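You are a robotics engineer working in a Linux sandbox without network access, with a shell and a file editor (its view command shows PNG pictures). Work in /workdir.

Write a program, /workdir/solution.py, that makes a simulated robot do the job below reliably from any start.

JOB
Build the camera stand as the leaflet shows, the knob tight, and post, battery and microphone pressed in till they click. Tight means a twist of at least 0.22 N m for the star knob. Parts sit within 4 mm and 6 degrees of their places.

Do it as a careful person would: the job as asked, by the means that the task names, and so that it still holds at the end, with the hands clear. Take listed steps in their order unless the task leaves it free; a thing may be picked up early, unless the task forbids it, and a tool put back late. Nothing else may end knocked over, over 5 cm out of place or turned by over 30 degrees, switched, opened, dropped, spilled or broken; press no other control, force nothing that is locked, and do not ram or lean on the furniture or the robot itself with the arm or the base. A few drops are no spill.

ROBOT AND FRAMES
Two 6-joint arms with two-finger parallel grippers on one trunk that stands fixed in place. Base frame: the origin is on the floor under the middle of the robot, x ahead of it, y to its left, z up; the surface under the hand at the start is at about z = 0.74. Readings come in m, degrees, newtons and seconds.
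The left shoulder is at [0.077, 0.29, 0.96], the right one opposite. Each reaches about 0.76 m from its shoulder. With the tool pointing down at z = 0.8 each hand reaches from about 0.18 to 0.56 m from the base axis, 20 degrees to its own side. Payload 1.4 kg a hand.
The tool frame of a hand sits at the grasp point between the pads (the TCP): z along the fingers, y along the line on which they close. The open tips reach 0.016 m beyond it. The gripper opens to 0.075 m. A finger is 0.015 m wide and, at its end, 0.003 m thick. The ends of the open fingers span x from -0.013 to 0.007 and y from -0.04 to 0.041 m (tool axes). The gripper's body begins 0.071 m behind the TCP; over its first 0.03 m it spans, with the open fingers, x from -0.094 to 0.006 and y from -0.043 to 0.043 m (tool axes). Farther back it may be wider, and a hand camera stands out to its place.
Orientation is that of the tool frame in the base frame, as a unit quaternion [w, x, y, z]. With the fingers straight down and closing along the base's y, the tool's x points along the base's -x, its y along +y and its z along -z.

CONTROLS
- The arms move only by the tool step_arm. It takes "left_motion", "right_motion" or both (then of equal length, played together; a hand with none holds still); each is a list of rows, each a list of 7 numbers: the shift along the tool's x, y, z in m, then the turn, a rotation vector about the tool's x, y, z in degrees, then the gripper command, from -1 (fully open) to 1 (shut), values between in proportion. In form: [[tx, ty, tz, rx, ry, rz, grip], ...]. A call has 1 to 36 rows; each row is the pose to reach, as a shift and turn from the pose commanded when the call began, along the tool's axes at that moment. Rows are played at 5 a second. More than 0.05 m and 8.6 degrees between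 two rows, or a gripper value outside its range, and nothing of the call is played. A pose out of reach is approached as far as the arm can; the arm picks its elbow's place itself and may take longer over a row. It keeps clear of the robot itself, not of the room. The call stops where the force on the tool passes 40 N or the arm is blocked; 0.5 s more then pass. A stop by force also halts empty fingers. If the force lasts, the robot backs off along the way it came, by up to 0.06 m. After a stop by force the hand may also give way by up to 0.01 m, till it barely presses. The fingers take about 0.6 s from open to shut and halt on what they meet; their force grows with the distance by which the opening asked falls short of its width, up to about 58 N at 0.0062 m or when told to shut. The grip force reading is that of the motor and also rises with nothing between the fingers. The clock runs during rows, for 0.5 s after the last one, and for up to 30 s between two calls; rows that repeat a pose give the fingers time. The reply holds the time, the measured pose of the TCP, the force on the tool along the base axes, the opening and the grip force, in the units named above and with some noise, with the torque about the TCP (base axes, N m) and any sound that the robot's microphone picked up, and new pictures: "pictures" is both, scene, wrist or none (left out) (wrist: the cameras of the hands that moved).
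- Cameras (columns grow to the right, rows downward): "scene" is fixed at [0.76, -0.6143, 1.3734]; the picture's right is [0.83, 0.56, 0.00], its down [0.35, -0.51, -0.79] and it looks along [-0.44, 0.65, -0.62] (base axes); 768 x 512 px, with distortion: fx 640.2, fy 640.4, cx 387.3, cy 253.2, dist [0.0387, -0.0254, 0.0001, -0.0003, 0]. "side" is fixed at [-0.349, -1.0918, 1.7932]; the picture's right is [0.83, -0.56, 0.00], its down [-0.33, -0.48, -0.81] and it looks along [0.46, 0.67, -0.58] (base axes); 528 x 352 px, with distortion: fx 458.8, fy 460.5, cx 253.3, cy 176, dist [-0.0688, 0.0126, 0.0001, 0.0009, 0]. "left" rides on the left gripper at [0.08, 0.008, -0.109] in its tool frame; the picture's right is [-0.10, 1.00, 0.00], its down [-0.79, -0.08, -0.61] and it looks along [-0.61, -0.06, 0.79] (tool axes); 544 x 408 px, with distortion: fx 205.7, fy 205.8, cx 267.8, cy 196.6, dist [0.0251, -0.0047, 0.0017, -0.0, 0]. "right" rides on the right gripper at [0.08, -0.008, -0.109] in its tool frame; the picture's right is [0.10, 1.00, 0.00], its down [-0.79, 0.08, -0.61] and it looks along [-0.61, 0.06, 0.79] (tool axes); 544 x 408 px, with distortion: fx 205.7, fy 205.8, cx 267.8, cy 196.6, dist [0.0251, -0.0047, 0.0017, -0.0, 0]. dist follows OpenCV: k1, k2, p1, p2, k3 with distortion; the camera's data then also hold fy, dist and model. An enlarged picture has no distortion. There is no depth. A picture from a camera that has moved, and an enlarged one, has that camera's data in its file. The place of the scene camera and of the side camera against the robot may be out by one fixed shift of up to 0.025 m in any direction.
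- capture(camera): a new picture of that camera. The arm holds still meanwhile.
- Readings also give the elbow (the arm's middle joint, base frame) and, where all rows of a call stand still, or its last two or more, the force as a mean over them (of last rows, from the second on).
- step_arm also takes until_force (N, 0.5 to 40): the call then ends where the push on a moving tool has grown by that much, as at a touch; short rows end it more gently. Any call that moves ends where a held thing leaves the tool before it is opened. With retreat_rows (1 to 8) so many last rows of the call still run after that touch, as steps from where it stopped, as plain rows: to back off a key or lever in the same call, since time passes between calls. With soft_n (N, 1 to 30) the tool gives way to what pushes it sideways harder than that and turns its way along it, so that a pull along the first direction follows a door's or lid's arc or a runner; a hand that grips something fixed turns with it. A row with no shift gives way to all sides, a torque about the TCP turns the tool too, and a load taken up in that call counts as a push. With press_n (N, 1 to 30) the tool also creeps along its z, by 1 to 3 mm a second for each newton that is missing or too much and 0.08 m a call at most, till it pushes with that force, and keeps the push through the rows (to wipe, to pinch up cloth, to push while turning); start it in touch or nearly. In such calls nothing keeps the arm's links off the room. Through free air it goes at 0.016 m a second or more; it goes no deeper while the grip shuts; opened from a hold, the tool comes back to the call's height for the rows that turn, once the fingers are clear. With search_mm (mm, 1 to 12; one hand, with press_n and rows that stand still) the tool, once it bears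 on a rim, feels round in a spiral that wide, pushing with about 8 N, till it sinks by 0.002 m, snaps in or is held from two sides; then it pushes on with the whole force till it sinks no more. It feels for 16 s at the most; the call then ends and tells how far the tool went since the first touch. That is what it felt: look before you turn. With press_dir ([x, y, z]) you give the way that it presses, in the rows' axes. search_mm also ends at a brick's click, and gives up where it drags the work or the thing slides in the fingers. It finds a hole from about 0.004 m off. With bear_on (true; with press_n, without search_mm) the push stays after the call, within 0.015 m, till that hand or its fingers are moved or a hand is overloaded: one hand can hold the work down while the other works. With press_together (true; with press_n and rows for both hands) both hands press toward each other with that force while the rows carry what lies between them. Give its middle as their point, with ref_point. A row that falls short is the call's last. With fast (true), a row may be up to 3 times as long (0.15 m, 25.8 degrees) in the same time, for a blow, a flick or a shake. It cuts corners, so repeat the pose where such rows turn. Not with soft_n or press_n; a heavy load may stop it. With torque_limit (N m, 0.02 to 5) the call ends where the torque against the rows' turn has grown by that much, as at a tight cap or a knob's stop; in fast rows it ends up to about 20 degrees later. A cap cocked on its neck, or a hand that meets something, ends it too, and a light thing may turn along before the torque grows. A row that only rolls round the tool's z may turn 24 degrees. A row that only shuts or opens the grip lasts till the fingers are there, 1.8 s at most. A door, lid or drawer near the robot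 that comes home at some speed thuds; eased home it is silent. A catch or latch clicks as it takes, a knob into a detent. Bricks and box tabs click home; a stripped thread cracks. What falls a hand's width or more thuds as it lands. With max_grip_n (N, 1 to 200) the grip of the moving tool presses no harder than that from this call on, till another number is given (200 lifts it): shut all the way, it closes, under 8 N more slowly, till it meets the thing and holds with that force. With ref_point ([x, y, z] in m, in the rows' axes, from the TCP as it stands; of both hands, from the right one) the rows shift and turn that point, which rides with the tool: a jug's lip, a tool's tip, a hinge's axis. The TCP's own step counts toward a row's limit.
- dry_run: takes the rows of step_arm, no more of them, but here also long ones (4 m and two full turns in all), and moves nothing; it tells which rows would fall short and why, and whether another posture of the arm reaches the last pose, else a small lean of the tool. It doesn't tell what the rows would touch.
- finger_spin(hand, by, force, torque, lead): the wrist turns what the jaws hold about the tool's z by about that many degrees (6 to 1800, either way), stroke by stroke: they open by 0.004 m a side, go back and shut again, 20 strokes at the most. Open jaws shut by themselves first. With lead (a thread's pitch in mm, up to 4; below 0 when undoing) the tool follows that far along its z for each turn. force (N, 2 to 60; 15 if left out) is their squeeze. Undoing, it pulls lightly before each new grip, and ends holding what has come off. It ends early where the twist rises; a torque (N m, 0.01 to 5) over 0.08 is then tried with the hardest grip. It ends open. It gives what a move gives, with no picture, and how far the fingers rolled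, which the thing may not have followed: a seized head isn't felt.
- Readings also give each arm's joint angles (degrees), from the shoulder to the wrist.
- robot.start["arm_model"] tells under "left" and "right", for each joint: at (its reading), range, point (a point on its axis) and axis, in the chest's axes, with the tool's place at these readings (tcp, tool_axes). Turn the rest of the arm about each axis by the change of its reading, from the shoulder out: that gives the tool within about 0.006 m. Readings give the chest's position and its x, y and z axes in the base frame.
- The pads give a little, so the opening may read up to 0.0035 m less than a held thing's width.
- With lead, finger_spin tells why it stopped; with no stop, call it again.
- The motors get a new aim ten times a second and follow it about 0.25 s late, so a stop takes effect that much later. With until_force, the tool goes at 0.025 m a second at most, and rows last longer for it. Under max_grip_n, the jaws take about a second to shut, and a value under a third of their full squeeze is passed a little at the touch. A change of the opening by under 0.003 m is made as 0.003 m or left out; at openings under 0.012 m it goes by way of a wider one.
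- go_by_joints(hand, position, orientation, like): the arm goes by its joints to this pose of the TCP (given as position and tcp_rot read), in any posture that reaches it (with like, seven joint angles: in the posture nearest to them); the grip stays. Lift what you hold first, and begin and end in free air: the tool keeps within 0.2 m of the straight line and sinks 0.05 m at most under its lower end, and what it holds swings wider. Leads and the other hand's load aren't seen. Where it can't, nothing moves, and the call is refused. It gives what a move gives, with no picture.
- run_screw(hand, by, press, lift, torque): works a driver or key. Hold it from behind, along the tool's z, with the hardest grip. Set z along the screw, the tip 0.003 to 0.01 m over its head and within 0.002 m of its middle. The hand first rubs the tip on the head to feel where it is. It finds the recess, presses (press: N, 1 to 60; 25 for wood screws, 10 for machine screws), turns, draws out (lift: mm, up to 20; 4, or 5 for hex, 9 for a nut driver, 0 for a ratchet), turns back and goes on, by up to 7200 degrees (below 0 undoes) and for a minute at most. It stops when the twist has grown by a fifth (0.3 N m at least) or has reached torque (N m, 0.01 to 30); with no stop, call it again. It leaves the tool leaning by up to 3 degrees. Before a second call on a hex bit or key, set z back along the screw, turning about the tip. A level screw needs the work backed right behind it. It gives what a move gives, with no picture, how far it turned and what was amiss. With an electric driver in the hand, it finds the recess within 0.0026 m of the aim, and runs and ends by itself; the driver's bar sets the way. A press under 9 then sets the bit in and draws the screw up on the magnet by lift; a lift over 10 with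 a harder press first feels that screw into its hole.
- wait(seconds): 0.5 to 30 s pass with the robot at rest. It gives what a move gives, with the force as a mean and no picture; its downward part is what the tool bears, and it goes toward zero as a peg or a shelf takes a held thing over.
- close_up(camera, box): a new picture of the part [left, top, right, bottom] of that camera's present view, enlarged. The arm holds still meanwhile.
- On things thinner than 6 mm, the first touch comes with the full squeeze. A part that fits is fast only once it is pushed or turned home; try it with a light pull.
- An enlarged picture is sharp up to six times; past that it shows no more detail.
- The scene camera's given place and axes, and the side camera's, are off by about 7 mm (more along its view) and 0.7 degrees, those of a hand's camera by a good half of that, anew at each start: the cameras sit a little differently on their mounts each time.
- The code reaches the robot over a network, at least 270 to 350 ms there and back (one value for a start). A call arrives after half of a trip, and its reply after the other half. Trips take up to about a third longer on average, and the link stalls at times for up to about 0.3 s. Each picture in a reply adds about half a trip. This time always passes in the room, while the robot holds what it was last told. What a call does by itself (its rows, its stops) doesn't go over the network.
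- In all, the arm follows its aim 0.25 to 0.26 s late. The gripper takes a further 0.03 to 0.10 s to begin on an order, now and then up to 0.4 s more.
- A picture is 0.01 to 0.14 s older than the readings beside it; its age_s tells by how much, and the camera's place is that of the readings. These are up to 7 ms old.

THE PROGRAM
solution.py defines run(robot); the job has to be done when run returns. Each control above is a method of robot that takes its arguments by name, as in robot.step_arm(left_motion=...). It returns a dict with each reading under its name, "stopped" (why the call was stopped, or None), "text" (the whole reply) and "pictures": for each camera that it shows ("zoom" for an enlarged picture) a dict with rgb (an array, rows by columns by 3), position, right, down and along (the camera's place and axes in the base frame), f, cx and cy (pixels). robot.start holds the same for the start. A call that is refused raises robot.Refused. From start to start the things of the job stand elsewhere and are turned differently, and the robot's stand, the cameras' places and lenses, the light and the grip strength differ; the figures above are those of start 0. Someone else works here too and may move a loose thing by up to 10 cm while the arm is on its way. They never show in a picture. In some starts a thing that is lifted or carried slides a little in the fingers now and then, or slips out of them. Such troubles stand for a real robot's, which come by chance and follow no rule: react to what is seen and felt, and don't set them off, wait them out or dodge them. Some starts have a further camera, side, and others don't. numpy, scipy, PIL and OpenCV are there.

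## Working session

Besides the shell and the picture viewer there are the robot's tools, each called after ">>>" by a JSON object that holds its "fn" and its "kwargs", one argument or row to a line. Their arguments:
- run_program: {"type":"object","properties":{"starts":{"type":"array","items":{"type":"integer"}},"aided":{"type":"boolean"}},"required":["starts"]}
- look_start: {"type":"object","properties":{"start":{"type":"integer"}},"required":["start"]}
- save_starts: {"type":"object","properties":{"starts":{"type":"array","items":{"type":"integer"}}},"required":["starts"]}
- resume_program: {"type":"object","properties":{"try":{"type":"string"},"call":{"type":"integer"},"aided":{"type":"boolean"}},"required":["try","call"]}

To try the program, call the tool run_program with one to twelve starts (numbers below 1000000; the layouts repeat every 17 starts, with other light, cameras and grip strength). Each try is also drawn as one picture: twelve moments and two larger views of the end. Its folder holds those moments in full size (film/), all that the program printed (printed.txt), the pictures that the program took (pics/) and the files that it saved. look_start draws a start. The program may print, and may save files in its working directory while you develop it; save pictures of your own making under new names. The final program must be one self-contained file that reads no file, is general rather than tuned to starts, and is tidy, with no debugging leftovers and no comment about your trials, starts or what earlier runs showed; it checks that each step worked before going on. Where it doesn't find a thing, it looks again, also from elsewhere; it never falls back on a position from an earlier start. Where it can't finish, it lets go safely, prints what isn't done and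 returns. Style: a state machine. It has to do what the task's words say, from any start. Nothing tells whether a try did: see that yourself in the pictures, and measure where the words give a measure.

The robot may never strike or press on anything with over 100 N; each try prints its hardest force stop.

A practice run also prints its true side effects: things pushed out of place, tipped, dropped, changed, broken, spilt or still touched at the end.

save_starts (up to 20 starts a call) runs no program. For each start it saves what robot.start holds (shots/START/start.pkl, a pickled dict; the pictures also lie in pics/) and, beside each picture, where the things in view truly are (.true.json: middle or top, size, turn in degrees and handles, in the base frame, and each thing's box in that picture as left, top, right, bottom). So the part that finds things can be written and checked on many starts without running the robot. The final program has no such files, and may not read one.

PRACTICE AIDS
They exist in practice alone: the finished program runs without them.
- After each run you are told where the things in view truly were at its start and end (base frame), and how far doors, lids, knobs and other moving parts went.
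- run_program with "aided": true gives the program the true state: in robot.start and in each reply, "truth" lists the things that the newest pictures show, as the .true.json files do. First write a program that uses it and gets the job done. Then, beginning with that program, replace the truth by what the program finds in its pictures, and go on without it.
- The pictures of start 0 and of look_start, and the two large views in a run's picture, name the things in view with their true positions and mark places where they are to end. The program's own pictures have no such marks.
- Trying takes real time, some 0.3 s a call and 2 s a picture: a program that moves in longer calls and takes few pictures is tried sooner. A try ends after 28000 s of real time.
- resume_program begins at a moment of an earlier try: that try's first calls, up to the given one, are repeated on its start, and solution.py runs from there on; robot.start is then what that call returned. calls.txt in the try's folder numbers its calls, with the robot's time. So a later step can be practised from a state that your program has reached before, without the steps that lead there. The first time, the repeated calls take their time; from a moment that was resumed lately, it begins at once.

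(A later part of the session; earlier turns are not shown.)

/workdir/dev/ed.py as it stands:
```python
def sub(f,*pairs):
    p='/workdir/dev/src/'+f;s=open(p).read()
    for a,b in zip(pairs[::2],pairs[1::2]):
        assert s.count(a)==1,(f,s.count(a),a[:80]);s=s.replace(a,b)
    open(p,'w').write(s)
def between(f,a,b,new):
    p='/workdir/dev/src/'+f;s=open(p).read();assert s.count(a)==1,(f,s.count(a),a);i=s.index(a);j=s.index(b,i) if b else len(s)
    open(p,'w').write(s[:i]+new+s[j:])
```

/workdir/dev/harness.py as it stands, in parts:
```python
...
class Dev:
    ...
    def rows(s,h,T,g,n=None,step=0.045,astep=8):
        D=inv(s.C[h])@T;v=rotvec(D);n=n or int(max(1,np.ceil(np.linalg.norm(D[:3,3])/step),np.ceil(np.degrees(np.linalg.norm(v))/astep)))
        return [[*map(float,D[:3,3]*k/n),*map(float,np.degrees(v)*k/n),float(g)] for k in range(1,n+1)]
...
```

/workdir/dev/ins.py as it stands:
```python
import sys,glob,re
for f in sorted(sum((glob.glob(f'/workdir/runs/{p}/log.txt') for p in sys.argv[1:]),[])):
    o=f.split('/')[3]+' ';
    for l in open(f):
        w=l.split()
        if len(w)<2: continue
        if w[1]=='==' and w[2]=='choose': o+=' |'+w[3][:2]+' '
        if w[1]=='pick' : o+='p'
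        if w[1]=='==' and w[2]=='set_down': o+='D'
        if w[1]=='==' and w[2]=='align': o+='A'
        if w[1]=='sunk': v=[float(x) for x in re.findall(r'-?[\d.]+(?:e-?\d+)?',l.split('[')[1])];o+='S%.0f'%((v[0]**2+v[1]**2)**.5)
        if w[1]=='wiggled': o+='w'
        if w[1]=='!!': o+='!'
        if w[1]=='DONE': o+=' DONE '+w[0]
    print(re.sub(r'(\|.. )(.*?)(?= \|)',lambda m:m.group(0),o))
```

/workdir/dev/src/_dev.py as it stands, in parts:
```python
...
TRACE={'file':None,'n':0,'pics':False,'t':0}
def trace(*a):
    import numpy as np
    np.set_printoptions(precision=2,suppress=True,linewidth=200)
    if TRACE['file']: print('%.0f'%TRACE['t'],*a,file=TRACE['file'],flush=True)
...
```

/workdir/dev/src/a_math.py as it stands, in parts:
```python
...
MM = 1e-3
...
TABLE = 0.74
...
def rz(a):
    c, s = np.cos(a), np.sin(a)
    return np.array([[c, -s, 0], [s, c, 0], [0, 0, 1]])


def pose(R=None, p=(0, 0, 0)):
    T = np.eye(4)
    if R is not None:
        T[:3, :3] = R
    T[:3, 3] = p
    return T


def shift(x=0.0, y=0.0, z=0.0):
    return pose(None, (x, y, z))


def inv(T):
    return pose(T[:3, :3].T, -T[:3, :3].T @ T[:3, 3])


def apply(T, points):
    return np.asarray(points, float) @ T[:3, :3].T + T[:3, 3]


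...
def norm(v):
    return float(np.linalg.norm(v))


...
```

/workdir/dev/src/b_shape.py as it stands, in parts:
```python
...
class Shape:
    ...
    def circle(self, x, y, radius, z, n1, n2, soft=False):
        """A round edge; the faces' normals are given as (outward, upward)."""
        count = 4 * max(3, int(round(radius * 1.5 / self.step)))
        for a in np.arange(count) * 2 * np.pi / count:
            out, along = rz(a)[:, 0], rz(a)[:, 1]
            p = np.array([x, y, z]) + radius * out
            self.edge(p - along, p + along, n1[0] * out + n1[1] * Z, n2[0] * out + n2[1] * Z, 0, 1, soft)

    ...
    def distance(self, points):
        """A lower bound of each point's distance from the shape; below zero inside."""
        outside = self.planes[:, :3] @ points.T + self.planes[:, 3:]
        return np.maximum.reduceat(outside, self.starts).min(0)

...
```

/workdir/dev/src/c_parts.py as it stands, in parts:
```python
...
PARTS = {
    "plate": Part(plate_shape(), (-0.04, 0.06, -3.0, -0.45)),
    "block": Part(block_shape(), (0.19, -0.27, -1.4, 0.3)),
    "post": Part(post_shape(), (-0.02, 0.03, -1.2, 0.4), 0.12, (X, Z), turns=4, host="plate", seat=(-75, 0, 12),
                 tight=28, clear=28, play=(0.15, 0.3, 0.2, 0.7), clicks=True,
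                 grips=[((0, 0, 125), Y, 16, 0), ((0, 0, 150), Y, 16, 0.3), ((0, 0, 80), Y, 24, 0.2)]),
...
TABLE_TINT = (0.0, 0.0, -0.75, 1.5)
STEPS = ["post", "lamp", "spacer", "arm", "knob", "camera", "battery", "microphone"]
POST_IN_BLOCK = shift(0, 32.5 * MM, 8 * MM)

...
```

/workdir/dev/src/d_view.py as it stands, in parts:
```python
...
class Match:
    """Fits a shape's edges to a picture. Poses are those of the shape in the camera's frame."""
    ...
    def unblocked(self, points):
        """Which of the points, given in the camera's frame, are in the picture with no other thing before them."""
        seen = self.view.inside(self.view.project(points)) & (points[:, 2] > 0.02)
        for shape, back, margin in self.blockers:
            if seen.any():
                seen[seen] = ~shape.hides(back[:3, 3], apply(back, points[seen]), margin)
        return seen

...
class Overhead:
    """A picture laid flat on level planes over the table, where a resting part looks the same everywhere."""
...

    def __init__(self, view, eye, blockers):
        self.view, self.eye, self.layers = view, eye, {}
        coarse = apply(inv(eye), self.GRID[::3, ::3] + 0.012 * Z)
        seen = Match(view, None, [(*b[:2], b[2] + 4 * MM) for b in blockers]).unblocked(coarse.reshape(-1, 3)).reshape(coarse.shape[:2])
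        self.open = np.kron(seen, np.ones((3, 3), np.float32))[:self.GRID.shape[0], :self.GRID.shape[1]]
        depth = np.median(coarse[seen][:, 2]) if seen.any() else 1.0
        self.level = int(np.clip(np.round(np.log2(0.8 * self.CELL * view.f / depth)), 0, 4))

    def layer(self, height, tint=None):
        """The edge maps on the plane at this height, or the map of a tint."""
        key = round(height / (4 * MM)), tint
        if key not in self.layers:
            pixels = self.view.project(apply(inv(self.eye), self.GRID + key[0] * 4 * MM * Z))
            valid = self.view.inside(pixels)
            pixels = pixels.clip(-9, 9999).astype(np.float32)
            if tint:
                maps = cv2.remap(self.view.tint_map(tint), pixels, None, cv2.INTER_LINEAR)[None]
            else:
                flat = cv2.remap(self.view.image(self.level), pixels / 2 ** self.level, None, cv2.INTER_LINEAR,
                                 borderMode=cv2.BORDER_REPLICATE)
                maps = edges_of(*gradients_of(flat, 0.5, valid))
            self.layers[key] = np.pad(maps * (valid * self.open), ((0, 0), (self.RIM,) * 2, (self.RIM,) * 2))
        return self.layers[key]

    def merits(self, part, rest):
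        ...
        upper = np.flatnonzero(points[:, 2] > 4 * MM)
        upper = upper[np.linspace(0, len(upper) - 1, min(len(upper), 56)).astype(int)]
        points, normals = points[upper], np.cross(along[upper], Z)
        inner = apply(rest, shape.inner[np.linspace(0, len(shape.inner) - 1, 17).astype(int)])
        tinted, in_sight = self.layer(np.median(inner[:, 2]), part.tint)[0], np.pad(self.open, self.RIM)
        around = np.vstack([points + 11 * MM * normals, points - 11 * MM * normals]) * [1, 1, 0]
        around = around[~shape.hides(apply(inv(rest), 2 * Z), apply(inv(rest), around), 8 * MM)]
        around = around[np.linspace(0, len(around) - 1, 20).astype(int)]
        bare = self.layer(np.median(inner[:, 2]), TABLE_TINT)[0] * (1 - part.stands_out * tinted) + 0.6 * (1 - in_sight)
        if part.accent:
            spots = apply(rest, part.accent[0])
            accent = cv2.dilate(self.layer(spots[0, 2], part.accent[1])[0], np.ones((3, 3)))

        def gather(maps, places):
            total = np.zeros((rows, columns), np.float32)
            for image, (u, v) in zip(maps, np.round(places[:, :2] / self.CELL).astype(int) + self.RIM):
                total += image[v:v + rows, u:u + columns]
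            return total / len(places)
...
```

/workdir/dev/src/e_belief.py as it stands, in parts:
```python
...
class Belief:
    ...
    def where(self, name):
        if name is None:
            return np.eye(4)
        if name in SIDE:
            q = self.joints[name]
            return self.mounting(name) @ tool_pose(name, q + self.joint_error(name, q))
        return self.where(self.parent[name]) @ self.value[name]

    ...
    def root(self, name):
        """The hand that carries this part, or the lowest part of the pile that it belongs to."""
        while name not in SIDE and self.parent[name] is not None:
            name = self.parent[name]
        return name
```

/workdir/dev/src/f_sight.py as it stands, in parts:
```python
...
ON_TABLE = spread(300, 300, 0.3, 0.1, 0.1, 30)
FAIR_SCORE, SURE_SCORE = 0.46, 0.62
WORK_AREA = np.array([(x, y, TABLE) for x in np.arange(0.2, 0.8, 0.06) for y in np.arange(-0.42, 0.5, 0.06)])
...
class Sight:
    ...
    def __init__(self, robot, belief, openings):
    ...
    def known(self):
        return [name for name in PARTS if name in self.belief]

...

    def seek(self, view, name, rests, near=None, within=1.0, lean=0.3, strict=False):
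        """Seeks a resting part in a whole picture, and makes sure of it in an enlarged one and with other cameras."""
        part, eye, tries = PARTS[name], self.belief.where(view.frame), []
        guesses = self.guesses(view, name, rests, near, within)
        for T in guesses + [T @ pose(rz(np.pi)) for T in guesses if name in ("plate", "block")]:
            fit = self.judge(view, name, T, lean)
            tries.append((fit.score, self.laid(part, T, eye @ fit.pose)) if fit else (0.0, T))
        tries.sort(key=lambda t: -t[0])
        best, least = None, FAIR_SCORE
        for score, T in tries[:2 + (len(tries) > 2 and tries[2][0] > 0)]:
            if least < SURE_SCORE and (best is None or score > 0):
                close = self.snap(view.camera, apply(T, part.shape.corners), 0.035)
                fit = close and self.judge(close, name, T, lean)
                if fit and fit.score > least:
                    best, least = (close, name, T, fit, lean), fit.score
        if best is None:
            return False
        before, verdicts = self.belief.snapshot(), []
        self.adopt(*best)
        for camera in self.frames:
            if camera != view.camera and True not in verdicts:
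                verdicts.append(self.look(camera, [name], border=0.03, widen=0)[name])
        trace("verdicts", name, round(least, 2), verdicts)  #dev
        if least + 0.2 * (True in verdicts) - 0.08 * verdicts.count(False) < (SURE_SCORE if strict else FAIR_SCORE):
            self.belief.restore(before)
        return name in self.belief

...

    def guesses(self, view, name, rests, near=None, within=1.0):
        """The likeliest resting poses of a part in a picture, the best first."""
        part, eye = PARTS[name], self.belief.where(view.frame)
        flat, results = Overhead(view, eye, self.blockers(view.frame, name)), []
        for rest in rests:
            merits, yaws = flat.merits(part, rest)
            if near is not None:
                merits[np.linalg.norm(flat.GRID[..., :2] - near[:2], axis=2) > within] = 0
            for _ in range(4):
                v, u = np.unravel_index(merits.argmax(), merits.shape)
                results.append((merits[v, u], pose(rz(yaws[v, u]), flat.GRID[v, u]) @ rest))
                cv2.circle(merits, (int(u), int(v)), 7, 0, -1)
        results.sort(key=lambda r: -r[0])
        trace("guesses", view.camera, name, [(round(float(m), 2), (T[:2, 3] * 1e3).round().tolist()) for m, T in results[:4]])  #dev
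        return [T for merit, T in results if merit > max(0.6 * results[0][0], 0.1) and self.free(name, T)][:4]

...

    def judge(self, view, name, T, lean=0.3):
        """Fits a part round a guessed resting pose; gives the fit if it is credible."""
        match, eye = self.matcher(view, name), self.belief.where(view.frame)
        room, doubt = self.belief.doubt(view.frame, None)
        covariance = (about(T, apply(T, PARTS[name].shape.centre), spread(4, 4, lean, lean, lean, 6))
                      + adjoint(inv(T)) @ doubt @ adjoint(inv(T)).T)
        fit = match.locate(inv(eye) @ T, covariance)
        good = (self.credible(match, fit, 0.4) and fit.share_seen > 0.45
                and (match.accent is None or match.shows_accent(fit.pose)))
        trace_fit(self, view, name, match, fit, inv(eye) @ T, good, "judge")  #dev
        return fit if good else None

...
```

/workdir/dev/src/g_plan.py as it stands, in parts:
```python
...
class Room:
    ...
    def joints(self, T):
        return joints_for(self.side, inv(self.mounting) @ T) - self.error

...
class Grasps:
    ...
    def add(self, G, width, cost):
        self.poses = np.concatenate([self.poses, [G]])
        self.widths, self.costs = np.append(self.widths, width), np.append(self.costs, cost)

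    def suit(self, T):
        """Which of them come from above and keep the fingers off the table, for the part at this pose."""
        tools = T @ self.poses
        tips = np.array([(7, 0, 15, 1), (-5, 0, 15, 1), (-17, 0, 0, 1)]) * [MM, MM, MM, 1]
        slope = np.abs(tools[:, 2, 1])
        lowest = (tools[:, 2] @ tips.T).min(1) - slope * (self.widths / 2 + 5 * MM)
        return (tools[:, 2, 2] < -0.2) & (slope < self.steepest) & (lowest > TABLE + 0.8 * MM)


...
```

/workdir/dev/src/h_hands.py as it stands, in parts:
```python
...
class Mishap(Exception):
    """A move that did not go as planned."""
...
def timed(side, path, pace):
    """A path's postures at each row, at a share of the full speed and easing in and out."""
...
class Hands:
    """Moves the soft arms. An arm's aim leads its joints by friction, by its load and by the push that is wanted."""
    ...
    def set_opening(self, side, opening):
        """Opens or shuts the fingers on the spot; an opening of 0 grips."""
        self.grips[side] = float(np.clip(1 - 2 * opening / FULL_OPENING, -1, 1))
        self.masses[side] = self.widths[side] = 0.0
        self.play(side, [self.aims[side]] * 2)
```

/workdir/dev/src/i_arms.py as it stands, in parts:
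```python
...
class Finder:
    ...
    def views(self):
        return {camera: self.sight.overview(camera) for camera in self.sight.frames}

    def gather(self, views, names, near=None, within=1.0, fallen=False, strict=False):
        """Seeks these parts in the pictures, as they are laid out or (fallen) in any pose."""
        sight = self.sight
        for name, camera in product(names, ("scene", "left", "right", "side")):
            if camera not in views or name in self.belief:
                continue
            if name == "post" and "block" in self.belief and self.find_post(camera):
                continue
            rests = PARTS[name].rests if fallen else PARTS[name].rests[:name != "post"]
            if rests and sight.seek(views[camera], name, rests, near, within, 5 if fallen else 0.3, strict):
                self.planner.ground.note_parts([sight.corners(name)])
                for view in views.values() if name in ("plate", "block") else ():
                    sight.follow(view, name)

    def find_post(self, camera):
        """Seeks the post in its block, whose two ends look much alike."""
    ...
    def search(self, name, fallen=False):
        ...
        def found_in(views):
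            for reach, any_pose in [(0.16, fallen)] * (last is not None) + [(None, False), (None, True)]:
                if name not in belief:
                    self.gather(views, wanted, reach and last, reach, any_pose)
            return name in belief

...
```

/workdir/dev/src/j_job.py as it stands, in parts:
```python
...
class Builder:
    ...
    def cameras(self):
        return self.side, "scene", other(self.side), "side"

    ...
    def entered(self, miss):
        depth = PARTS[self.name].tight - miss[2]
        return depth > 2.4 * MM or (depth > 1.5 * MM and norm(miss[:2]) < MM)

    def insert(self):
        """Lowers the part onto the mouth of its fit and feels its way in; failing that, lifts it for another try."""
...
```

>>> {"fn": "resume_program", "kwargs": {
  "try": "020_start17",
  "call": 391
}}

```text
start 17: the program ran to its end; ended at 968 s after 70 calls; force stops 0; side effects: rig battery is still touched; picture: runs/022_start17/film.png
truly, at the start (base frame, m): stand plate middle [0.41, -0.085, 0.76], turned -85.0 degrees; ring lamp middle [0.597, -0.044, 0.75], turned -113.0 degrees; square spacer middle [0.385, 0.208, 0.754], turned 133.0 degrees; camera arm middle [0.279, 0.049, 0.75], turned 87.0 degrees; video camera middle [0.366, -0.29, 0.78], turned 11.0 degrees; square post middle [0.539, 0.217, 0.838], turned -59.0 degrees; star knob middle [0.438, 0.076, 0.753], turned -103.0 degrees; camera battery middle [0.591, -0.193, 0.75], turned 155.0 degrees; microphone middle [0.255, 0.173, 0.75], turned -16.0 degrees; post block middle [0.511, 0.2, 0.757], turned -59.0 degrees; swap box lid flap middle [0.44, -0.398, 0.741], turned to 0.0 degrees (shut 90.0, open 0.0); swap box left lid wing middle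 [0.324, -0.501, 0.741], turned to 0.0 degrees (shut 90.0, open 0.0)
truly, at the end (base frame, m): stand plate middle [0.41, -0.085, 0.76], turned -85.0 degrees; ring lamp middle [0.41, -0.08, 0.862], turned -85.0 degrees; square spacer middle [0.404, -0.01, 0.886], turned 95.0 degrees; camera arm middle [0.41, -0.073, 0.91], turned -85.0 degrees; video camera middle [0.413, -0.12, 0.922], turned -85.0 degrees; square post middle [0.404, -0.01, 0.842], turned -85.0 degrees; star knob middle [0.404, -0.01, 0.933], turned 151.0 degrees; camera battery middle [0.411, -0.121, 0.979], turned 95.0 degrees; microphone middle [0.255, 0.173, 0.75], turned -16.0 degrees; post block middle [0.511, 0.2, 0.757], turned -59.0 degrees; swap box lid flap middle [0.44, -0.398, 0.741], turned to 0.0 degrees (shut 90.0, open 0.0); stand leaflet middle [0.797, -0.002, 0.873], turned -91.0 degrees
truly, parts that move: swap box lid flap turns from 90 (shut) to 0 (open) degrees: 0 at the start, 0 to 0 on the way, 0 at the end; swap box left lid wing turns from 90 (shut) to 0 (open) degrees: 0 at the start, 0 to 0 on the way, 0 at the end; swap box lid turns from 90 (shut) to 0 (open) degrees: 0 at the start, 0 to 0 on the way, 0 at the end; swap box right lid wing turns from 90 (shut) to 0 (open) degrees: 0 at the start, 0 to 0 on the way, 0 at the end; swap box left back ear turns from 90 (shut) to 0 (open) degrees: 0 at the start, 0 to 0 on the way, 0 at the end; swap box back wall turns from 90 (shut) to 0 (open) degrees: -0 at the start, -0 to -0 on the way, -0 at the end; swap box right back ear turns from 90 (shut) to 0 (open) degrees: 0 at the start, 0 to 0 on the way, 0 at the end
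```

```bash
cd /workdir; grep 'misplaced\|sunk\|wiggled\|home\|push\|MISHAP\|RESULT\|Error' runs/022_start17/log.txt | sed 's/sigma//; s/\[True.*//; s/\[None.*//' | cut -c1-110
```

```text
0 misplaced [-1.25  2.12 18.61] [0.34 0.37 0.61]  [0.15 0.18 0.18] 
817 misplaced [-1.82  0.26 11.7 ] [-1.89 -0.09  0.52]  [0.21 0.22 0.23] 
823 sunk [ 0.17 -0.36  5.72] [-3.1 -2.1 -3.3]
831 wiggled [ 0.11 -2.4   3.28] [0.1 0.2 0.2]
831 misplaced [ 0.16 -0.81  5.28] [1.97 0.14 0.04]  [0.13 0.15 0.16] 
831 RESULT press [ 0.16 -0.81  5.28]
835 misplaced [ 0.68 -1.65 13.06] [-0.54 -0.16  0.21]  [0.21 0.21 0.23] 
840 misplaced [-0.18  0.8  10.44] [0.06 0.17 0.09]  [0.22 0.21 0.22] 
846 sunk [0.67 0.2  7.1 ] [ 0.4  0.3 -0.3]
854 wiggled [ 1.05 -1.48  2.7 ] [2.3 1.6 2.2]
854 misplaced [-0.07 -0.6   3.32] [-0.25 -0.23  0.11]  [0.34 0.26 0.31] 
854 RESULT press [-0.07 -0.6   3.32]
858 misplaced [ 0.3  -0.91 16.12] [-0.4  -0.42 -0.06]  [0.24 0.21 0.23] 
863 misplaced [-0.43 -1.05 12.33] [-0.53 -0.11  0.08]  [0.13 0.16 0.14] 
869 sunk [-1.81  0.45  7.94] [0.4 0.5 0.5]
877 wiggled [-0.3  -1.46  3.28] [-1.5 -0.1 -0.1]
877 misplaced [ 0.27 -0.22  4.95] [ 2.22  0.05 -0.09]  [0.13 0.15 0.15] 
877 RESULT press [ 0.27 -0.22  4.95]
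880 misplaced [ 0.6  -0.8  14.14] [-0.14 -0.12 -0.02]  [0.22 0.21 0.22] 
886 misplaced [ 0.87 -0.59 11.89] [-0.51  0.09  0.03]  [0.12 0.15 0.13] 
891 sunk [1.33 0.78 6.96] [-0.1 -0.3 -1.7]
899 wiggled [ 0.52 -0.48  3.42] [-2.9 -2.  -0.3]
899 misplaced [-0.04 -0.57  3.8 ] [-0.45 -0.16  0.17]  [0.11 0.14 0.13] 
899 RESULT press [-0.04 -0.57  3.8 ]
902 misplaced [ 0.16 -1.37 15.22] [-0.72 -0.28  0.2 ]  [0.12 0.15 0.15] 
907 misplaced [-0.35 -0.31 11.92] [0.08 0.23 0.22]  [0.1  0.14 0.13] 
913 sunk [0.11 0.05 5.55] [ 0.1 -0.5 -0.9]
921 wiggled [ 0.01 -0.88  3.48] [-0.7  0.8  0.1]
921 misplaced [0.32 0.07 4.84] [ 2.21  0.1  -0.03]  [0.12 0.14 0.14] 
921 RESULT press [0.32 0.07 4.84]
924 misplaced [ 0.66 -0.55 14.36] [0.13 0.   0.1 ]  [0.21 0.2  0.22] 
930 misplaced [ 1.36 -0.52 11.33] [-0.87 -0.14 -0.05]  [0.12 0.15 0.13] 
935 sunk [1.5  1.17 6.22] [1.1 0.3 0.4]
943 wiggled [ 1.06 -0.39  3.45] [0.7 0.1 1.1]
943 misplaced [ 0.08 -0.71  3.88] [-0.39 -0.09  0.04]  [0.11 0.14 0.14] 
943 RESULT press [ 0.08 -0.71  3.88]
946 misplaced [ 0.51 -0.94 16.04] [-0.4  -0.19  0.  ]  [0.12 0.15 0.15] 
951 misplaced [ 0.24  0.05 11.07] [-0.02  0.09 -0.16]  [0.1  0.14 0.13] 
957 sunk [0.24 0.52 6.72] [-0.7 -0.6 -0.8]
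965 wiggled [ 0.73 -0.95  3.58] [0.9 0.4 2.5]
965 misplaced [ 0.13 -0.04  4.9 ] [2.5  0.28 0.28]  [0.12 0.14 0.14] 
965 RESULT press [ 0.13 -0.04  4.9 ]
```

```bash
cd /workdir; for f in $(grep -l "left the tool\|slipped out" runs/*/log.txt); do echo $f; grep -B14 -m1 "left the tool\|slipped out" $f | grep -v " fit \|guesses\|mark" | cut -c1-200 | tail -6; done; echo; grep -h "shifted" runs/020*/log.txt | awk '{print $3,$4}' | sort | uniq -c
```

```text
runs/014_start0/log.txt
243     mv r 9 [272.1  15.8 756.9] lead [-0.22  0.49 -0.   -0.31  0.08 -0.06] felt [ 0.2 -0.   0.1 -1.3 -0.5 -0.1] F [-0.3 -0.3  2.1] w31.1
243 pick miss [1.25 1.01 0.56] [-0.08  0.34 -0.19]
243 == grasp arm call 145
245     mv r 2 [273.6  16.3 757. ] lead [-0.13  0.55 -0.   -0.14  0.04  0.05] felt [-0.1  0.1  0.6  1.8  0.5  0.1] F [0.4 1.7 1.5] w15.1
245 grasped 0.0151 0.016
247     mv r 6 [273.9  17.2 774.5] lead [-0.06 -0.62  0.04  0.02  0.18  0.06] felt [ 0.   0.4  0.   1.8 -0.   0.1] F [ 0.5  0.8 -1.3] w0.0 stopped in row 6 (right hand): the held thing left the tool; 
runs/020_start28/log.txt
851 == approach battery call 406
856 route right 1.0 60 2 
870 pick miss [0.28 0.18 0.93] [ 0.11 -0.16  0.12]
870 == grasp battery call 415
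872 grasped 0.041 0.042
874     mv r 6 [ 321.7 -273.5  785.1] lead [-0.28 -0.19 -0.46  0.41 -0.33 -0.29] F [ 1.  -0.3 -2.4] w0.0 stopped in row 6 (right hand): the held thing left the tool; the commanded pose is now the meas

      7 arm arm
      5 arm plate
     14 battery battery
      4 battery plate
      6 block block
     12 camera camera
     13 camera plate
      2 knob knob
      8 lamp lamp
      5 microphone microphone
      1 microphone plate
      4 plate plate
      5 post block
      2 post plate
      5 post post
      2 spacer plate
      8 spacer spacer
```

```bash
cd /workdir/dev; cat > /tmp/e3.py <<'E'
from ed import *
sub('j_job.py','return depth > 2.4 * MM or (depth > 1.5 * MM and norm(miss[:2]) < MM)','return depth > (1.2 if norm(miss[:2]) < 1.2 * MM else 2.4) * MM')
sub('d_view.py','''    def __init__(self, view, eye, blockers):
        self.view, self.eye, self.layers = view, eye, {}
        coarse = apply(inv(eye), self.GRID[::3, ::3] + 0.012 * Z)
        seen = Match(view, None, [(*b[:2], b[2] + 4 * MM) for b in blockers]).unblocked(coarse.reshape(-1, 3)).reshape(coarse.shape[:2])
''','''    def __init__(self, view, eye, blockers, floor=0.0):
        self.view, self.eye, self.floor, self.layers = view, eye, floor, {}
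        coarse = apply(inv(eye), self.GRID[::3, ::3] + (floor + 12 * MM) * Z)
        blockers = [(shape, back, margin + 4 * MM) for shape, back, margin in blockers]
        seen = Match(view, None, blockers).unblocked(coarse.reshape(-1, 3)).reshape(coarse.shape[:2])
''','''        """The edge maps on the plane at this height, or the map of a tint."""
        key = round(height / (4 * MM)), tint''','''        """The edge maps on the plane at this height over the floor, or the map of a tint."""
        key = round((self.floor + height) / (4 * MM)), tint''',
'''        bare = self.layer(np.median(inner[:, 2]), TABLE_TINT)[0] * (1 - part.stands_out * tinted) + 0.6 * (1 - in_sight)
''','''        if self.floor:
            bare = np.ones_like(in_sight) - (np.hypot(*part.tint[:2]) > 0.2) * tinted
        else:
            bare = self.layer(np.median(inner[:, 2]), TABLE_TINT)[0] * (1 - part.stands_out * tinted)
            bare += 0.6 * (1 - in_sight)
''')
between('f_sight.py','    def seek(self','        for T in guesses + [','''    def seek(self, view, name, fallen=False, near=None, within=1.0, strict=False):
        """Seeks a part in a whole picture, and makes sure of it in an enlarged one and with other cameras.

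        It lies as it was laid out, or (fallen) in any pose, and perhaps on the plate or leaning on something.
        """
        part, eye, lean, tries = PARTS[name], self.belief.where(view.frame), 7 if fallen else 0.3, []
        guesses = self.guesses(view, name, fallen, near, within)
        if fallen and name in STEPS and "plate" in self.belief:
            guesses += self.guesses(view, name, fallen, near, within, PLATE_TOP)
''')
between('f_sight.py','    def guesses(self','    def judge(','''    def guesses(self, view, name, fallen, near, within, floor=0.0):
        """The likeliest resting poses of a part in a picture, on the table or on the plate's top; the best first."""
        part, eye = PARTS[name], self.belief.where(view.frame)
        flat, results = Overhead(view, eye, self.blockers(view.frame, name), floor), []
        allowed = np.linalg.norm(flat.GRID[..., :2] - (flat.GRID[0, 0] if near is None else near)[:2], axis=2) < within
        if floor:
            allowed &= (np.abs(apply(inv(self.belief.where("plate")), flat.GRID)[..., :2]) < (0.11, 0.08)).all(2)
        for rest in part.rests if fallen else part.rests[:1]:
            merits, yaws = flat.merits(part, rest)
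            merits[~allowed] = 0
            for _ in range(4):
                v, u = np.unravel_index(merits.argmax(), merits.shape)
                results.append((merits[v, u], pose(rz(yaws[v, u]), flat.GRID[v, u] + floor * Z) @ rest))
                cv2.circle(merits, (int(u), int(v)), 7, 0, -1)
        results.sort(key=lambda r: -r[0])
        trace("guesses", view.camera, name, floor, [(round(float(m), 2), (T[:2, 3] * 1e3).round().tolist()) for m, T in results[:4]])  #dev
        least = max(0.6 * results[0][0], 0.1)
        return [T for merit, T in results if merit > least and self.free(name, T, 0.3 if fallen else 0.1)][:4]

    def free(self, name, T, overlap):
        """Whether a part could be there without more than this share of it running through another."""
        points = apply(T, PARTS[name].shape.inner)
        return all((PARTS[thing].shape.distance(apply(inv(self.belief.where(thing)), points)) < -MM).mean() < overlap
                   for thing in self.known() if thing != name and self.belief.root(thing) != name)

''')
sub('f_sight.py','near=None, within=1.0, strict=False):','near=None, within=np.inf, strict=False):',
'''        allowed = np.linalg.norm(flat.GRID[..., :2] - (flat.GRID[0, 0] if near is None else near)[:2], axis=2) < within
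''','''        allowed = np.ones(flat.open.shape, bool) if near is None else np.linalg.norm(flat.GRID - near, axis=2) < NEARBY
''','near=None, within=np.inf, strict','near=None, strict','fallen, near, within)','fallen, near)','fallen, near, within, PLATE_TOP)','fallen, near, PLATE_TOP)','fallen, near, within, floor=0.0','fallen, near, floor=0.0',
'FAIR_SCORE, SURE_SCORE = 0.46, 0.62','FAIR_SCORE, SURE_SCORE, NEARBY = 0.46, 0.62, 0.16')
sub('c_parts.py','POST_IN_BLOCK = shift(0, 32.5 * MM, 8 * MM)','POST_IN_BLOCK, PLATE_TOP = shift(0, 32.5 * MM, 8 * MM), 12 * MM')
between('i_arms.py','    def gather(self','                self.planner.ground.note_parts','''    def gather(self, views, names, fallen=False, near=None, strict=False):
        """Seeks these parts in the pictures."""
        sight = self.sight
        for name, camera in product(names, ("scene", "left", "right", "side")):
            if camera not in views or name in self.belief:
                continue
            if name == "post" and (("block" in self.belief and self.find_post(camera)) or not fallen):
                continue
            if sight.seek(views[camera], name, fallen, near, strict):
''')
sub('i_arms.py','''            for reach, any_pose in [(0.16, fallen)] * (last is not None) + [(None, False), (None, True)]:
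                if name not in belief:
                    self.gather(views, wanted, reach and last, reach, any_pose)
''','''            for any_pose, near in [(fallen, last)] * (last is not None) + [(False, None), (True, None)]:
                if name not in belief:
                    self.gather(views, wanted, any_pose, near)
''')
sub('g_plan.py','''        return (tools[:, 2, 2] < -0.2) & (slope < self.steepest) & (lowest > TABLE + 0.8 * MM)''','''        floor = max(TABLE, apply(T, self.part.shape.corners)[:, 2].min() - MM)
        return (tools[:, 2, 2] < -0.2) & (slope < self.steepest) & (lowest > floor + 0.8 * MM)''',
'keep the fingers off the table, for','keep the fingers off the floor, for')
E
PYTHONPATH=. python3 /tmp/e3.py
cat > x6.py <<'E'

DROPPED=set();_move=Hands.move
def move(self,side,path,pace=1.0,**k):
    name=next((n for n in PARTS if n in self.belief and self.belief.parent[n]==side),None)
    if TRACE.get('state')=='carry' and name and name not in DROPPED and name in DROP and not k:
        DROPPED.add(name);rows=timed(side,[self.belief.joints[side]]+list(path),pace)
        dice=np.random.default_rng(int(TRACE['t']*10));n=max(1,int(len(rows)*dice.uniform(0.1,1)))
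        _move(self,side,list(rows[:n]),pace);w=self.widths[side]
        trace('DROP',name,(apply(self.belief.where(name),PARTS[name].shape.centre)*1e3).round())
        self.set_opening(side,w+0.012);self.set_opening(side,0);self.widths[side]=w
        raise Mishap('the part slipped out')
    _move(self,side,path,pace,**k)
Hands.move=move
DROP=STEPS
E
python3 build.py dev True False +x6.py; python3 - <<'E'
import sys;sys.path.insert(0,'/workdir/dev')
from base import *
print('ok')
E
```

```text
2917 lines
ok
```

>>> {"fn": "run_program", "kwargs": {
  "starts": [18,22,24,27]
}}

```text
start 18: the program ran to its end; ended at 1604 s after 695 calls; force stops 0; side effects: none; picture: runs/023_start18/film.png
truly, at the start (base frame, m): stand plate middle [0.439, 0.068, 0.76], turned -89.0 degrees; ring lamp middle [0.581, 0.158, 0.75], turned 93.0 degrees; square spacer middle [0.287, 0.274, 0.754], turned 108.0 degrees; camera arm middle [0.291, 0.051, 0.75], turned 82.0 degrees; video camera middle [0.587, -0.118, 0.78], turned -48.0 degrees; square post middle [0.581, 0.353, 0.838], turned -86.0 degrees; star knob middle [0.392, 0.23, 0.753], turned -75.0 degrees; camera battery middle [0.374, -0.082, 0.75], turned 89.0 degrees; microphone middle [0.388, 0.329, 0.75], turned 81.0 degrees; swap box lid flap middle [0.44, -0.248, 0.741], turned to 0.0 degrees (shut 90.0, open 0.0); swap box left lid wing middle [0.324, -0.351, 0.741], turned to 0.0 degrees (shut 90.0, open 0.0); post block middle [0.548, 0.351, 0.757], turned -86.0 degrees; swap box lid middle [0.44, -0.354, 0.741], turned to 0.0 degrees (shut 90.0, open 0.0)
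truly, at the end (base frame, m): stand plate middle [0.439, 0.068, 0.76], turned -89.0 degrees; ring lamp middle [0.438, 0.073, 0.86], turned -90.0 degrees; square spacer middle [0.533, 0.268, 0.754], turned -90.0 degrees; camera arm middle [0.291, 0.051, 0.75], turned 82.0 degrees; video camera middle [0.587, -0.118, 0.78], turned -48.0 degrees; square post middle [0.438, 0.143, 0.842], turned 0.0 degrees; star knob middle [0.392, 0.23, 0.753], turned -75.0 degrees; camera battery middle [0.374, -0.082, 0.75], turned 89.0 degrees; microphone middle [0.388, 0.329, 0.75], turned 81.0 degrees; swap box left lid wing middle [0.324, -0.351, 0.741], turned to 0.0 degrees (shut 90.0, open 0.0); swap box lid flap middle [0.44, -0.248, 0.741], turned to 0.0 degrees (shut 90.0, open 0.0); swap box lid middle [0.44, -0.354, 0.741], turned to 0.0 degrees (shut 90.0, open 0.0); swap box left back ear middle [0.314, -0.466, 0.741], turned to 0.0 degrees (shut 90.0, open 0.0); swap box back wall middle [0.44, -0.465, 0.741], turned to -0.0 degrees (shut 90.0, open 0.0); post block middle [0.547, 0.351, 0.757], turned -86.0 degrees; swap box right lid wing middle [0.556, -0.351, 0.741], turned to 0.0 degrees (shut 90.0, open 0.0)
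truly, parts that move: swap box lid flap turns from 90 (shut) to 0 (open) degrees: 0 at the start, 0 to 0 on the way, 0 at the end; swap box left lid wing turns from 90 (shut) to 0 (open) degrees: 0 at the start, 0 to 0 on the way, 0 at the end; swap box lid turns from 90 (shut) to 0 (open) degrees: 0 at the start, 0 to 0 on the way, 0 at the end; swap box left back ear turns from 90 (shut) to 0 (open) degrees: 0 at the start, 0 to 0 on the way, 0 at the end; swap box back wall turns from 90 (shut) to 0 (open) degrees: -0 at the start, -0 to -0 on the way, -0 at the end; swap box right lid wing turns from 90 (shut) to 0 (open) degrees: 0 at the start, 0 to 0 on the way, 0 at the end; swap box right back ear turns from 90 (shut) to 0 (open) degrees: 0 at the start, 0 to 0 on the way, 0 at the end
Not done: the spacer is not mounted, the arm is not mounted, the knob is not mounted, the camera is not mounted, the battery is not mounted, the microphone is not mounted, the knob is not tight

start 22: the program ran to its end; ended at 1117 s after 749 calls; force stops 0; side effects: none; picture: runs/023_start22/film.png
truly, at the start (base frame, m): stand plate middle [0.482, 0.038, 0.76], turned -95.0 degrees; ring lamp middle [0.636, 0.009, 0.75], turned -95.0 degrees; square spacer middle [0.678, 0.173, 0.754], turned 165.0 degrees; camera arm middle [0.334, 0.051, 0.75], turned 110.0 degrees; video camera middle [0.558, -0.199, 0.78], turned 152.0 degrees; square post middle [0.592, 0.191, 0.838], turned -88.0 degrees; star knob middle [0.426, 0.184, 0.753], turned 169.0 degrees; camera battery middle [0.437, -0.156, 0.75], turned 126.0 degrees; microphone middle [0.548, 0.235, 0.75], turned 72.0 degrees; post block middle [0.56, 0.19, 0.757], turned -88.0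 degrees; swap box lid flap middle [0.49, -0.298, 0.741], turned to 0.0 degrees (shut 90.0, open 0.0); swap box left lid wing middle [0.374, -0.401, 0.741], turned to 0.0 degrees (shut 90.0, open 0.0); swap box lid middle [0.49, -0.404, 0.741], turned to 0.0 degrees (shut 90.0, open 0.0)
truly, at the end (base frame, m): stand plate middle [0.482, 0.038, 0.76], turned -95.0 degrees; ring lamp middle [0.636, 0.009, 0.75], turned -95.0 degrees; square spacer middle [0.678, 0.173, 0.754], turned 165.0 degrees; camera arm middle [0.334, 0.051, 0.75], turned 110.0 degrees; video camera middle [0.558, -0.199, 0.78], turned 152.0 degrees; square post middle [0.527, 0.149, 0.83], turned -90.0 degrees; star knob middle [0.426, 0.184, 0.753], turned 169.0 degrees; camera battery middle [0.437, -0.156, 0.75], turned 126.0 degrees; microphone middle [0.548, 0.235, 0.75], turned 72.0 degrees; swap box left lid wing middle [0.374, -0.401, 0.741], turned to 0.0 degrees (shut 90.0, open 0.0); swap box lid flap middle [0.49, -0.298, 0.741], turned to 0.0 degrees (shut 90.0, open 0.0); swap box lid middle [0.49, -0.404, 0.741], turned to 0.0 degrees (shut 90.0, open 0.0); post block middle [0.56, 0.19, 0.757], turned -88.0 degrees; swap box left back ear middle [0.364, -0.516, 0.741], turned to 0.0 degrees (shut 90.0, open 0.0); swap box back wall middle [0.49, -0.515, 0.741], turned to -0.0 degrees (shut 90.0, open 0.0)
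truly, parts that move: swap box lid flap turns from 90 (shut) to 0 (open) degrees: 0 at the start, 0 to 0 on the way, 0 at the end; swap box left lid wing turns from 90 (shut) to 0 (open) degrees: 0 at the start, 0 to 0 on the way, 0 at the end; swap box lid turns from 90 (shut) to 0 (open) degrees: 0 at the start, 0 to 0 on the way, 0 at the end; swap box left back ear turns from 90 (shut) to 0 (open) degrees: 0 at the start, 0 to 0 on the way, 0 at the end; swap box back wall turns from 90 (shut) to 0 (open) degrees: -0 at the start, -0 to -0 on the way, -0 at the end; swap box right lid wing turns from 90 (shut) to 0 (open) degrees: 0 at the start, 0 to 0 on the way, 0 at the end; swap box right back ear turns from 90 (shut) to 0 (open) degrees: 0 at the start, 0 to 0 on the way, 0 at the end; swap box left side turns from 90 (shut) to 0 (open) degrees: 0 at the start, 0 to 0 on the way, 0 at the end
Not done: the post is not mounted, the lamp is not mounted, the spacer is not mounted, the arm is not mounted, the knob is not mounted, the camera is not mounted, the battery is not mounted, the microphone is not mounted, the knob is not tight

start 24: the program ran to its end; ended at 932 s after 560 calls; force stops 0; side effects: rig arm was dropped, not set down; rig post was dropped, not set down; rig lamp was dropped, not set down; picture: runs/023_start24/film.png
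truly, at the start (base frame, m): stand plate middle [0.4, -0.036, 0.76], turned 91.0 degrees; ring lamp middle [0.628, -0.124, 0.75], turned 98.0 degrees; square spacer middle [0.534, 0.292, 0.754], turned 143.0 degrees; camera arm middle [0.361, 0.193, 0.75], turned 114.0 degrees; video camera middle [0.552, -0.285, 0.78], turned -163.0 degrees; square post middle [0.547, 0.166, 0.838], turned -93.0 degrees; star knob middle [0.541, 0.033, 0.753], turned 121.0 degrees; camera battery middle [0.351, -0.24, 0.75], turned -169.0 degrees; microphone middle [0.535, -0.101, 0.75], turned 63.0 degrees; post block middle [0.514, 0.168, 0.757], turned -93.0 degrees; swap box lid flap middle [0.49, -0.398, 0.741], turned to 0.0 degrees (shut 90.0, open 0.0); swap box left lid wing middle [0.374, -0.501, 0.741], turned to 0.0 degrees (shut 90.0, open 0.0)
truly, at the end (base frame, m): stand plate middle [0.4, -0.036, 0.76], turned 91.0 degrees; ring lamp middle [0.4, -0.041, 0.86], turned 91.0 degrees; square spacer middle [0.402, -0.111, 0.886], turned -179.0 degrees; camera arm middle [0.4, -0.047, 0.908], turned 91.0 degrees; video camera middle [0.552, -0.285, 0.78], turned -163.0 degrees; square post middle [0.402, -0.111, 0.842], turned -89.0 degrees; star knob middle [0.56, -0.049, 0.757], turned 70.0 degrees; camera battery middle [0.351, -0.24, 0.75], turned -169.0 degrees; microphone middle [0.559, -0.091, 0.75], turned -173.0 degrees; post block middle [0.514, 0.168, 0.757], turned -93.0 degrees; swap box lid flap middle [0.49, -0.398, 0.741], turned to 0.0 degrees (shut 90.0, open 0.0); swap box left lid wing middle [0.374, -0.501, 0.741], turned to 0.0 degrees (shut 90.0, open 0.0); swap box lid middle [0.49, -0.504, 0.741], turned to 0.0 degrees (shut 90.0,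 open 0.0)
truly, parts that move: swap box lid flap turns from 90 (shut) to 0 (open) degrees: 0 at the start, 0 to 0 on the way, 0 at the end; swap box left lid wing turns from 90 (shut) to 0 (open) degrees: 0 at the start, 0 to 0 on the way, 0 at the end; swap box lid turns from 90 (shut) to 0 (open) degrees: 0 at the start, 0 to 0 on the way, 0 at the end; swap box right lid wing turns from 90 (shut) to 0 (open) degrees: 0 at the start, 0 to 0 on the way, 0 at the end; swap box right back ear turns from 90 (shut) to 0 (open) degrees: 0 at the start, 0 to 0 on the way, 0 at the end; swap box left back ear turns from 90 (shut) to 0 (open) degrees: 0 at the start, 0 to 0 on the way, 0 at the end; swap box back wall turns from 90 (shut) to 0 (open) degrees: -0 at the start, -0 to -0 on the way, -0 at the end
Not done: the knob is not mounted, the camera is not mounted, the battery is not mounted, the microphone is not mounted, the knob is not tight

start 27: the program ran to its end; ended at 688 s after 382 calls; force stops 0; side effects: none; picture: runs/023_start27/film.png
truly, at the start (base frame, m): stand plate middle [0.384, -0.108, 0.76], turned -84.0 degrees; ring lamp middle [0.534, -0.083, 0.75], turned -88.0 degrees; square spacer middle [0.414, 0.186, 0.754], turned 139.0 degrees; camera arm middle [0.247, -0.094, 0.75], turned -98.0 degrees; video camera middle [0.469, -0.308, 0.78], turned 96.0 degrees; square post middle [0.475, 0.094, 0.838], turned -79.0 degrees; star knob middle [0.235, 0.254, 0.753], turned 136.0 degrees; camera battery middle [0.33, -0.313, 0.75], turned 138.0 degrees; microphone middle [0.253, 0.058, 0.75], turned 122.0 degrees; post block middle [0.443, 0.088, 0.757], turned -79.0 degrees; swap box lid flap middle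 [0.39, -0.398, 0.741], turned to 0.0 degrees (shut 90.0, open 0.0); stand leaflet middle [0.716, -0.076, 0.873], turned -95.0 degrees; swap box left lid wing middle [0.274, -0.501, 0.741], turned to 0.0 degrees (shut 90.0, open 0.0)
truly, at the end (base frame, m): stand plate middle [0.384, -0.108, 0.76], turned -84.0 degrees; ring lamp middle [0.383, -0.103, 0.86], turned -85.0 degrees; square spacer middle [0.376, -0.033, 0.886], turned -175.0 degrees; camera arm middle [0.382, -0.097, 0.908], turned -85.0 degrees; video camera middle [0.469, -0.308, 0.78], turned 96.0 degrees; square post middle [0.376, -0.033, 0.842], turned 5.0 degrees; star knob middle [0.29, 0.36, 0.753], turned 178.0 degrees; camera battery middle [0.33, -0.313, 0.75], turned 138.0 degrees; microphone middle [0.214, 0.054, 0.75], turned -100.0 degrees; swap box lid flap middle [0.39, -0.398, 0.741], turned to 0.0 degrees (shut 90.0, open 0.0); post block middle [0.443, 0.088, 0.757], turned -79.0 degrees; swap box left lid wing middle [0.274, -0.501, 0.741], turned to 0.0 degrees (shut 90.0, open 0.0); swap box lid middle [0.39, -0.504, 0.741], turned to 0.0 degrees (shut 90.0, open 0.0); swap box right lid wing middle [0.506, -0.501, 0.741], turned to 0.0 degrees (shut 90.0, open 0.0)
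truly, parts that move: swap box lid flap turns from 90 (shut) to 0 (open) degrees: 0 at the start, 0 to 0 on the way, 0 at the end; swap box left lid wing turns from 90 (shut) to 0 (open) degrees: 0 at the start, 0 to 0 on the way, 0 at the end; swap box lid turns from 90 (shut) to 0 (open) degrees: 0 at the start, 0 to 0 on the way, 0 at the end; swap box right lid wing turns from 90 (shut) to 0 (open) degrees: 0 at the start, 0 to 0 on the way, 0 at the end
Not done: the knob is not mounted, the camera is not mounted, the battery is not mounted, the microphone is not mounted, the knob is not tight
```

```bash
cd /workdir; python3 dev/ins.py '023*'; for s in 18 22 24 27; do echo "--- $s"; grep 'DROP\|MISHAP\|verdicts\|seated\|cpu\|gone\|improvised\|Error' runs/023_start$s/log.txt | awk '$1>15' | cut -c1-140 | head -45; done
```

```text
023_start18  |po p! |po pD |po pAS1w |la p!D |la pAS0w |sp p! |sp pAS1wwwAS3wwwAS2www!AS2wwwAS2wwwAS2www!D |sp pAAS2wwwAS1wwwAS1www!AS2wwwAS1wwwAS1www!D |sp pAS2wwwAS2wwwAS2www!AS2wwwAS3wwwAS1www!D |sp pAS1wwwAS2wwwAS2www!AS2wwwAS2wwwAS1www!D
023_start22  |po p! |po ! |po !! |po !!
023_start24  |po pp! |po pD |po pAS1w |la p! |la pD |la pAS1w |sp p! |sp pAS0w |ar p! |ar pppAS1w |kn ! |kn ! |kn ! |kn ! |kn ! |kn !
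023_start27  |po p! |po pAS3w |la p! |la pAS1w |sp ! |sp p! |sp pD |sp pAS0w |ar p! |ar pAS2www |kn p! |kn ! |kn ! |kn ! |kn ! |kn ! |kn !
--- 18
62 DROP post [465. 171. 876.]
64 !! MISHAP the part slipped out
89 verdicts post 0.53 [False, False, None]
89 verdicts post 0.54 [False, False, False]
89 verdicts post 0.64 [False, False, False]
155 verdicts post 0.79 [True]
282 seated post [-0.75 -0.2   0.13] [-0.24  0.11  0.01]
315 DROP lamp [545. 222. 764.]
318 !! MISHAP the part slipped out
410 seated lamp [-0.63 -0.   -0.18] [ 0.36  2.21 -0.98]
436 DROP spacer [285. 251. 941.]
439 !! MISHAP the part slipped out
444 verdicts spacer 0.74 [None, None, True]
592 !! MISHAP the spacer does not go in
714 !! MISHAP the spacer does not go in
890 !! MISHAP the spacer does not go in
1011 !! MISHAP the spacer does not go in
1172 !! MISHAP the spacer does not go in
1294 !! MISHAP the spacer does not go in
1455 !! MISHAP the spacer does not go in
1577 !! MISHAP the spacer does not go in
1603 cpu 186 real 2845 rss 349
--- 22
33 verdicts microphone 0.77 [True]
76 DROP post [518. 145. 895.]
79 !! MISHAP the part slipped out
105 verdicts post 0.46 [False, False, False]
357 verdicts post 0.61 [None, None, False]
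357 improvised post 0
357 !! MISHAP no way to take the post
446 verdicts post 0.51 [None, None, None]
470 !! MISHAP the post is not where it was
726 !! MISHAP the post is not found
754 verdicts post 0.49 [False, False, False]
814 verdicts post 0.47 [None, None, None]
839 !! MISHAP the post is not where it was
915 verdicts post 0.52 [None, False, None]
1074 verdicts post 0.55 [False, False, False]
1099 !! MISHAP the post is not found
1117 cpu 544 real 1863 rss 358
--- 24
76 DROP post [488.  59. 925.]
79 !! MISHAP the part slipped out
84 verdicts post 0.75 [True]
84 gone knob
84 verdicts knob 0.77 [True]
222 seated post [ 0.46 -0.25  1.3 ] [ 0.11 -0.2  -0.18]
250 DROP lamp [486. -43. 944.]
254 !! MISHAP the part slipped out
259 verdicts lamp 0.63 [True]
259 gone knob
281 verdicts knob 0.56 [True]
281 gone microphone
281 verdicts microphone 0.8 [True]
432 seated lamp [-0.43  0.06 -0.95] [-0.06  1.95 -0.11]
463 DROP spacer [516. 146. 908.]
466 !! MISHAP the part slipped out
471 verdicts spacer 0.82 [True]
555 seated spacer [-0.3   0.56 -0.13] [ 0.59  1.35 -0.6 ]
588 DROP arm [384. 101. 949.]
591 !! MISHAP the part slipped out
618 verdicts arm 0.61 [None, False, False]
618 verdicts arm 0.79 [True]
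718 seated arm [-0.57 -0.03 -0.6 ] [-0.26  2.24 -0.28]
718 improvised knob 0
718 !! MISHAP no way to take the knob
744 verdicts knob 0.71 [True]
744 improvised knob 0
744 !! MISHAP no way to take the knob
769 verdicts knob 0.6 [False, False, False]
779 verdicts knob 0.61 [False, False, False]
779 verdicts knob 0.5 [True]
779 improvised knob 0
779 !! MISHAP no way to take the knob
808 verdicts knob 0.6 [False, False, False]
817 verdicts knob 0.62 [False, False, False]
817 verdicts knob 0.8 [True]
817 improvised knob 0
817 !! MISHAP no way to take the knob
846 verdicts knob 0.62 [False, False, False]
855 verdicts knob 0.61 [False, False, False]
855 verdicts knob 0.53 [True]
855 improvised knob 0
855 !! MISHAP no way to take the knob
885 verdicts knob 0.61 [False, False, False]
895 verdicts knob 0.61 [False, False, False]
--- 27
68 DROP post [410.  25. 898.]
71 !! MISHAP the part slipped out
75 verdicts post 0.78 [None, True]
75 gone microphone
75 verdicts microphone 0.7 [None, None, True]
159 seated post [ 0.72 -0.39  0.86] [-0.07 -0.14  0.35]
192 DROP lamp [ 440. -108.  938.]
194 !! MISHAP the part slipped out
200 verdicts lamp 0.59 [True]
276 seated lamp [0.1  0.02 0.48] [-0.56  2.2  -0.89]
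289 !! MISHAP the spacer is not where it was
296 verdicts spacer 0.87 [True]
322 DROP spacer [482. 113. 868.]
325 !! MISHAP the part slipped out
330 verdicts spacer 0.86 [True]
443 seated spacer [ 0.34 -0.26  1.1 ] [-0.2   1.57 -0.9 ]
473 DROP arm [264. -82. 787.]
476 !! MISHAP the part slipped out
481 verdicts arm 0.8 [True]
481 gone microphone
481 verdicts microphone 0.63 [True]
567 seated arm [0.79 0.45 0.47] [-0.23  2.31 -0.54]
599 DROP knob [350. 148. 897.]
602 !! MISHAP the part slipped out
607 verdicts knob 0.63 [None, None, True]
607 improvised knob 25
607 !! MISHAP no way to take the knob
618 verdicts knob 0.64 [None, None, True]
618 improvised knob 25
618 !! MISHAP no way to take the knob
631 verdicts knob 0.63 [None, None, True]
631 improvised knob 25
631 !! MISHAP no way to take the knob
644 verdicts knob 0.64 [None, None, True]
644 improvised knob 25
644 !! MISHAP no way to take the knob
657 verdicts knob 0.63 [None, None, True]
657 improvised knob 25
657 !! MISHAP no way to take the knob
670 verdicts knob 0.63 [None, None, True]
670 improvised knob 25
670 !! MISHAP no way to take the knob
688 cpu 141 real 1128 rss 351
```

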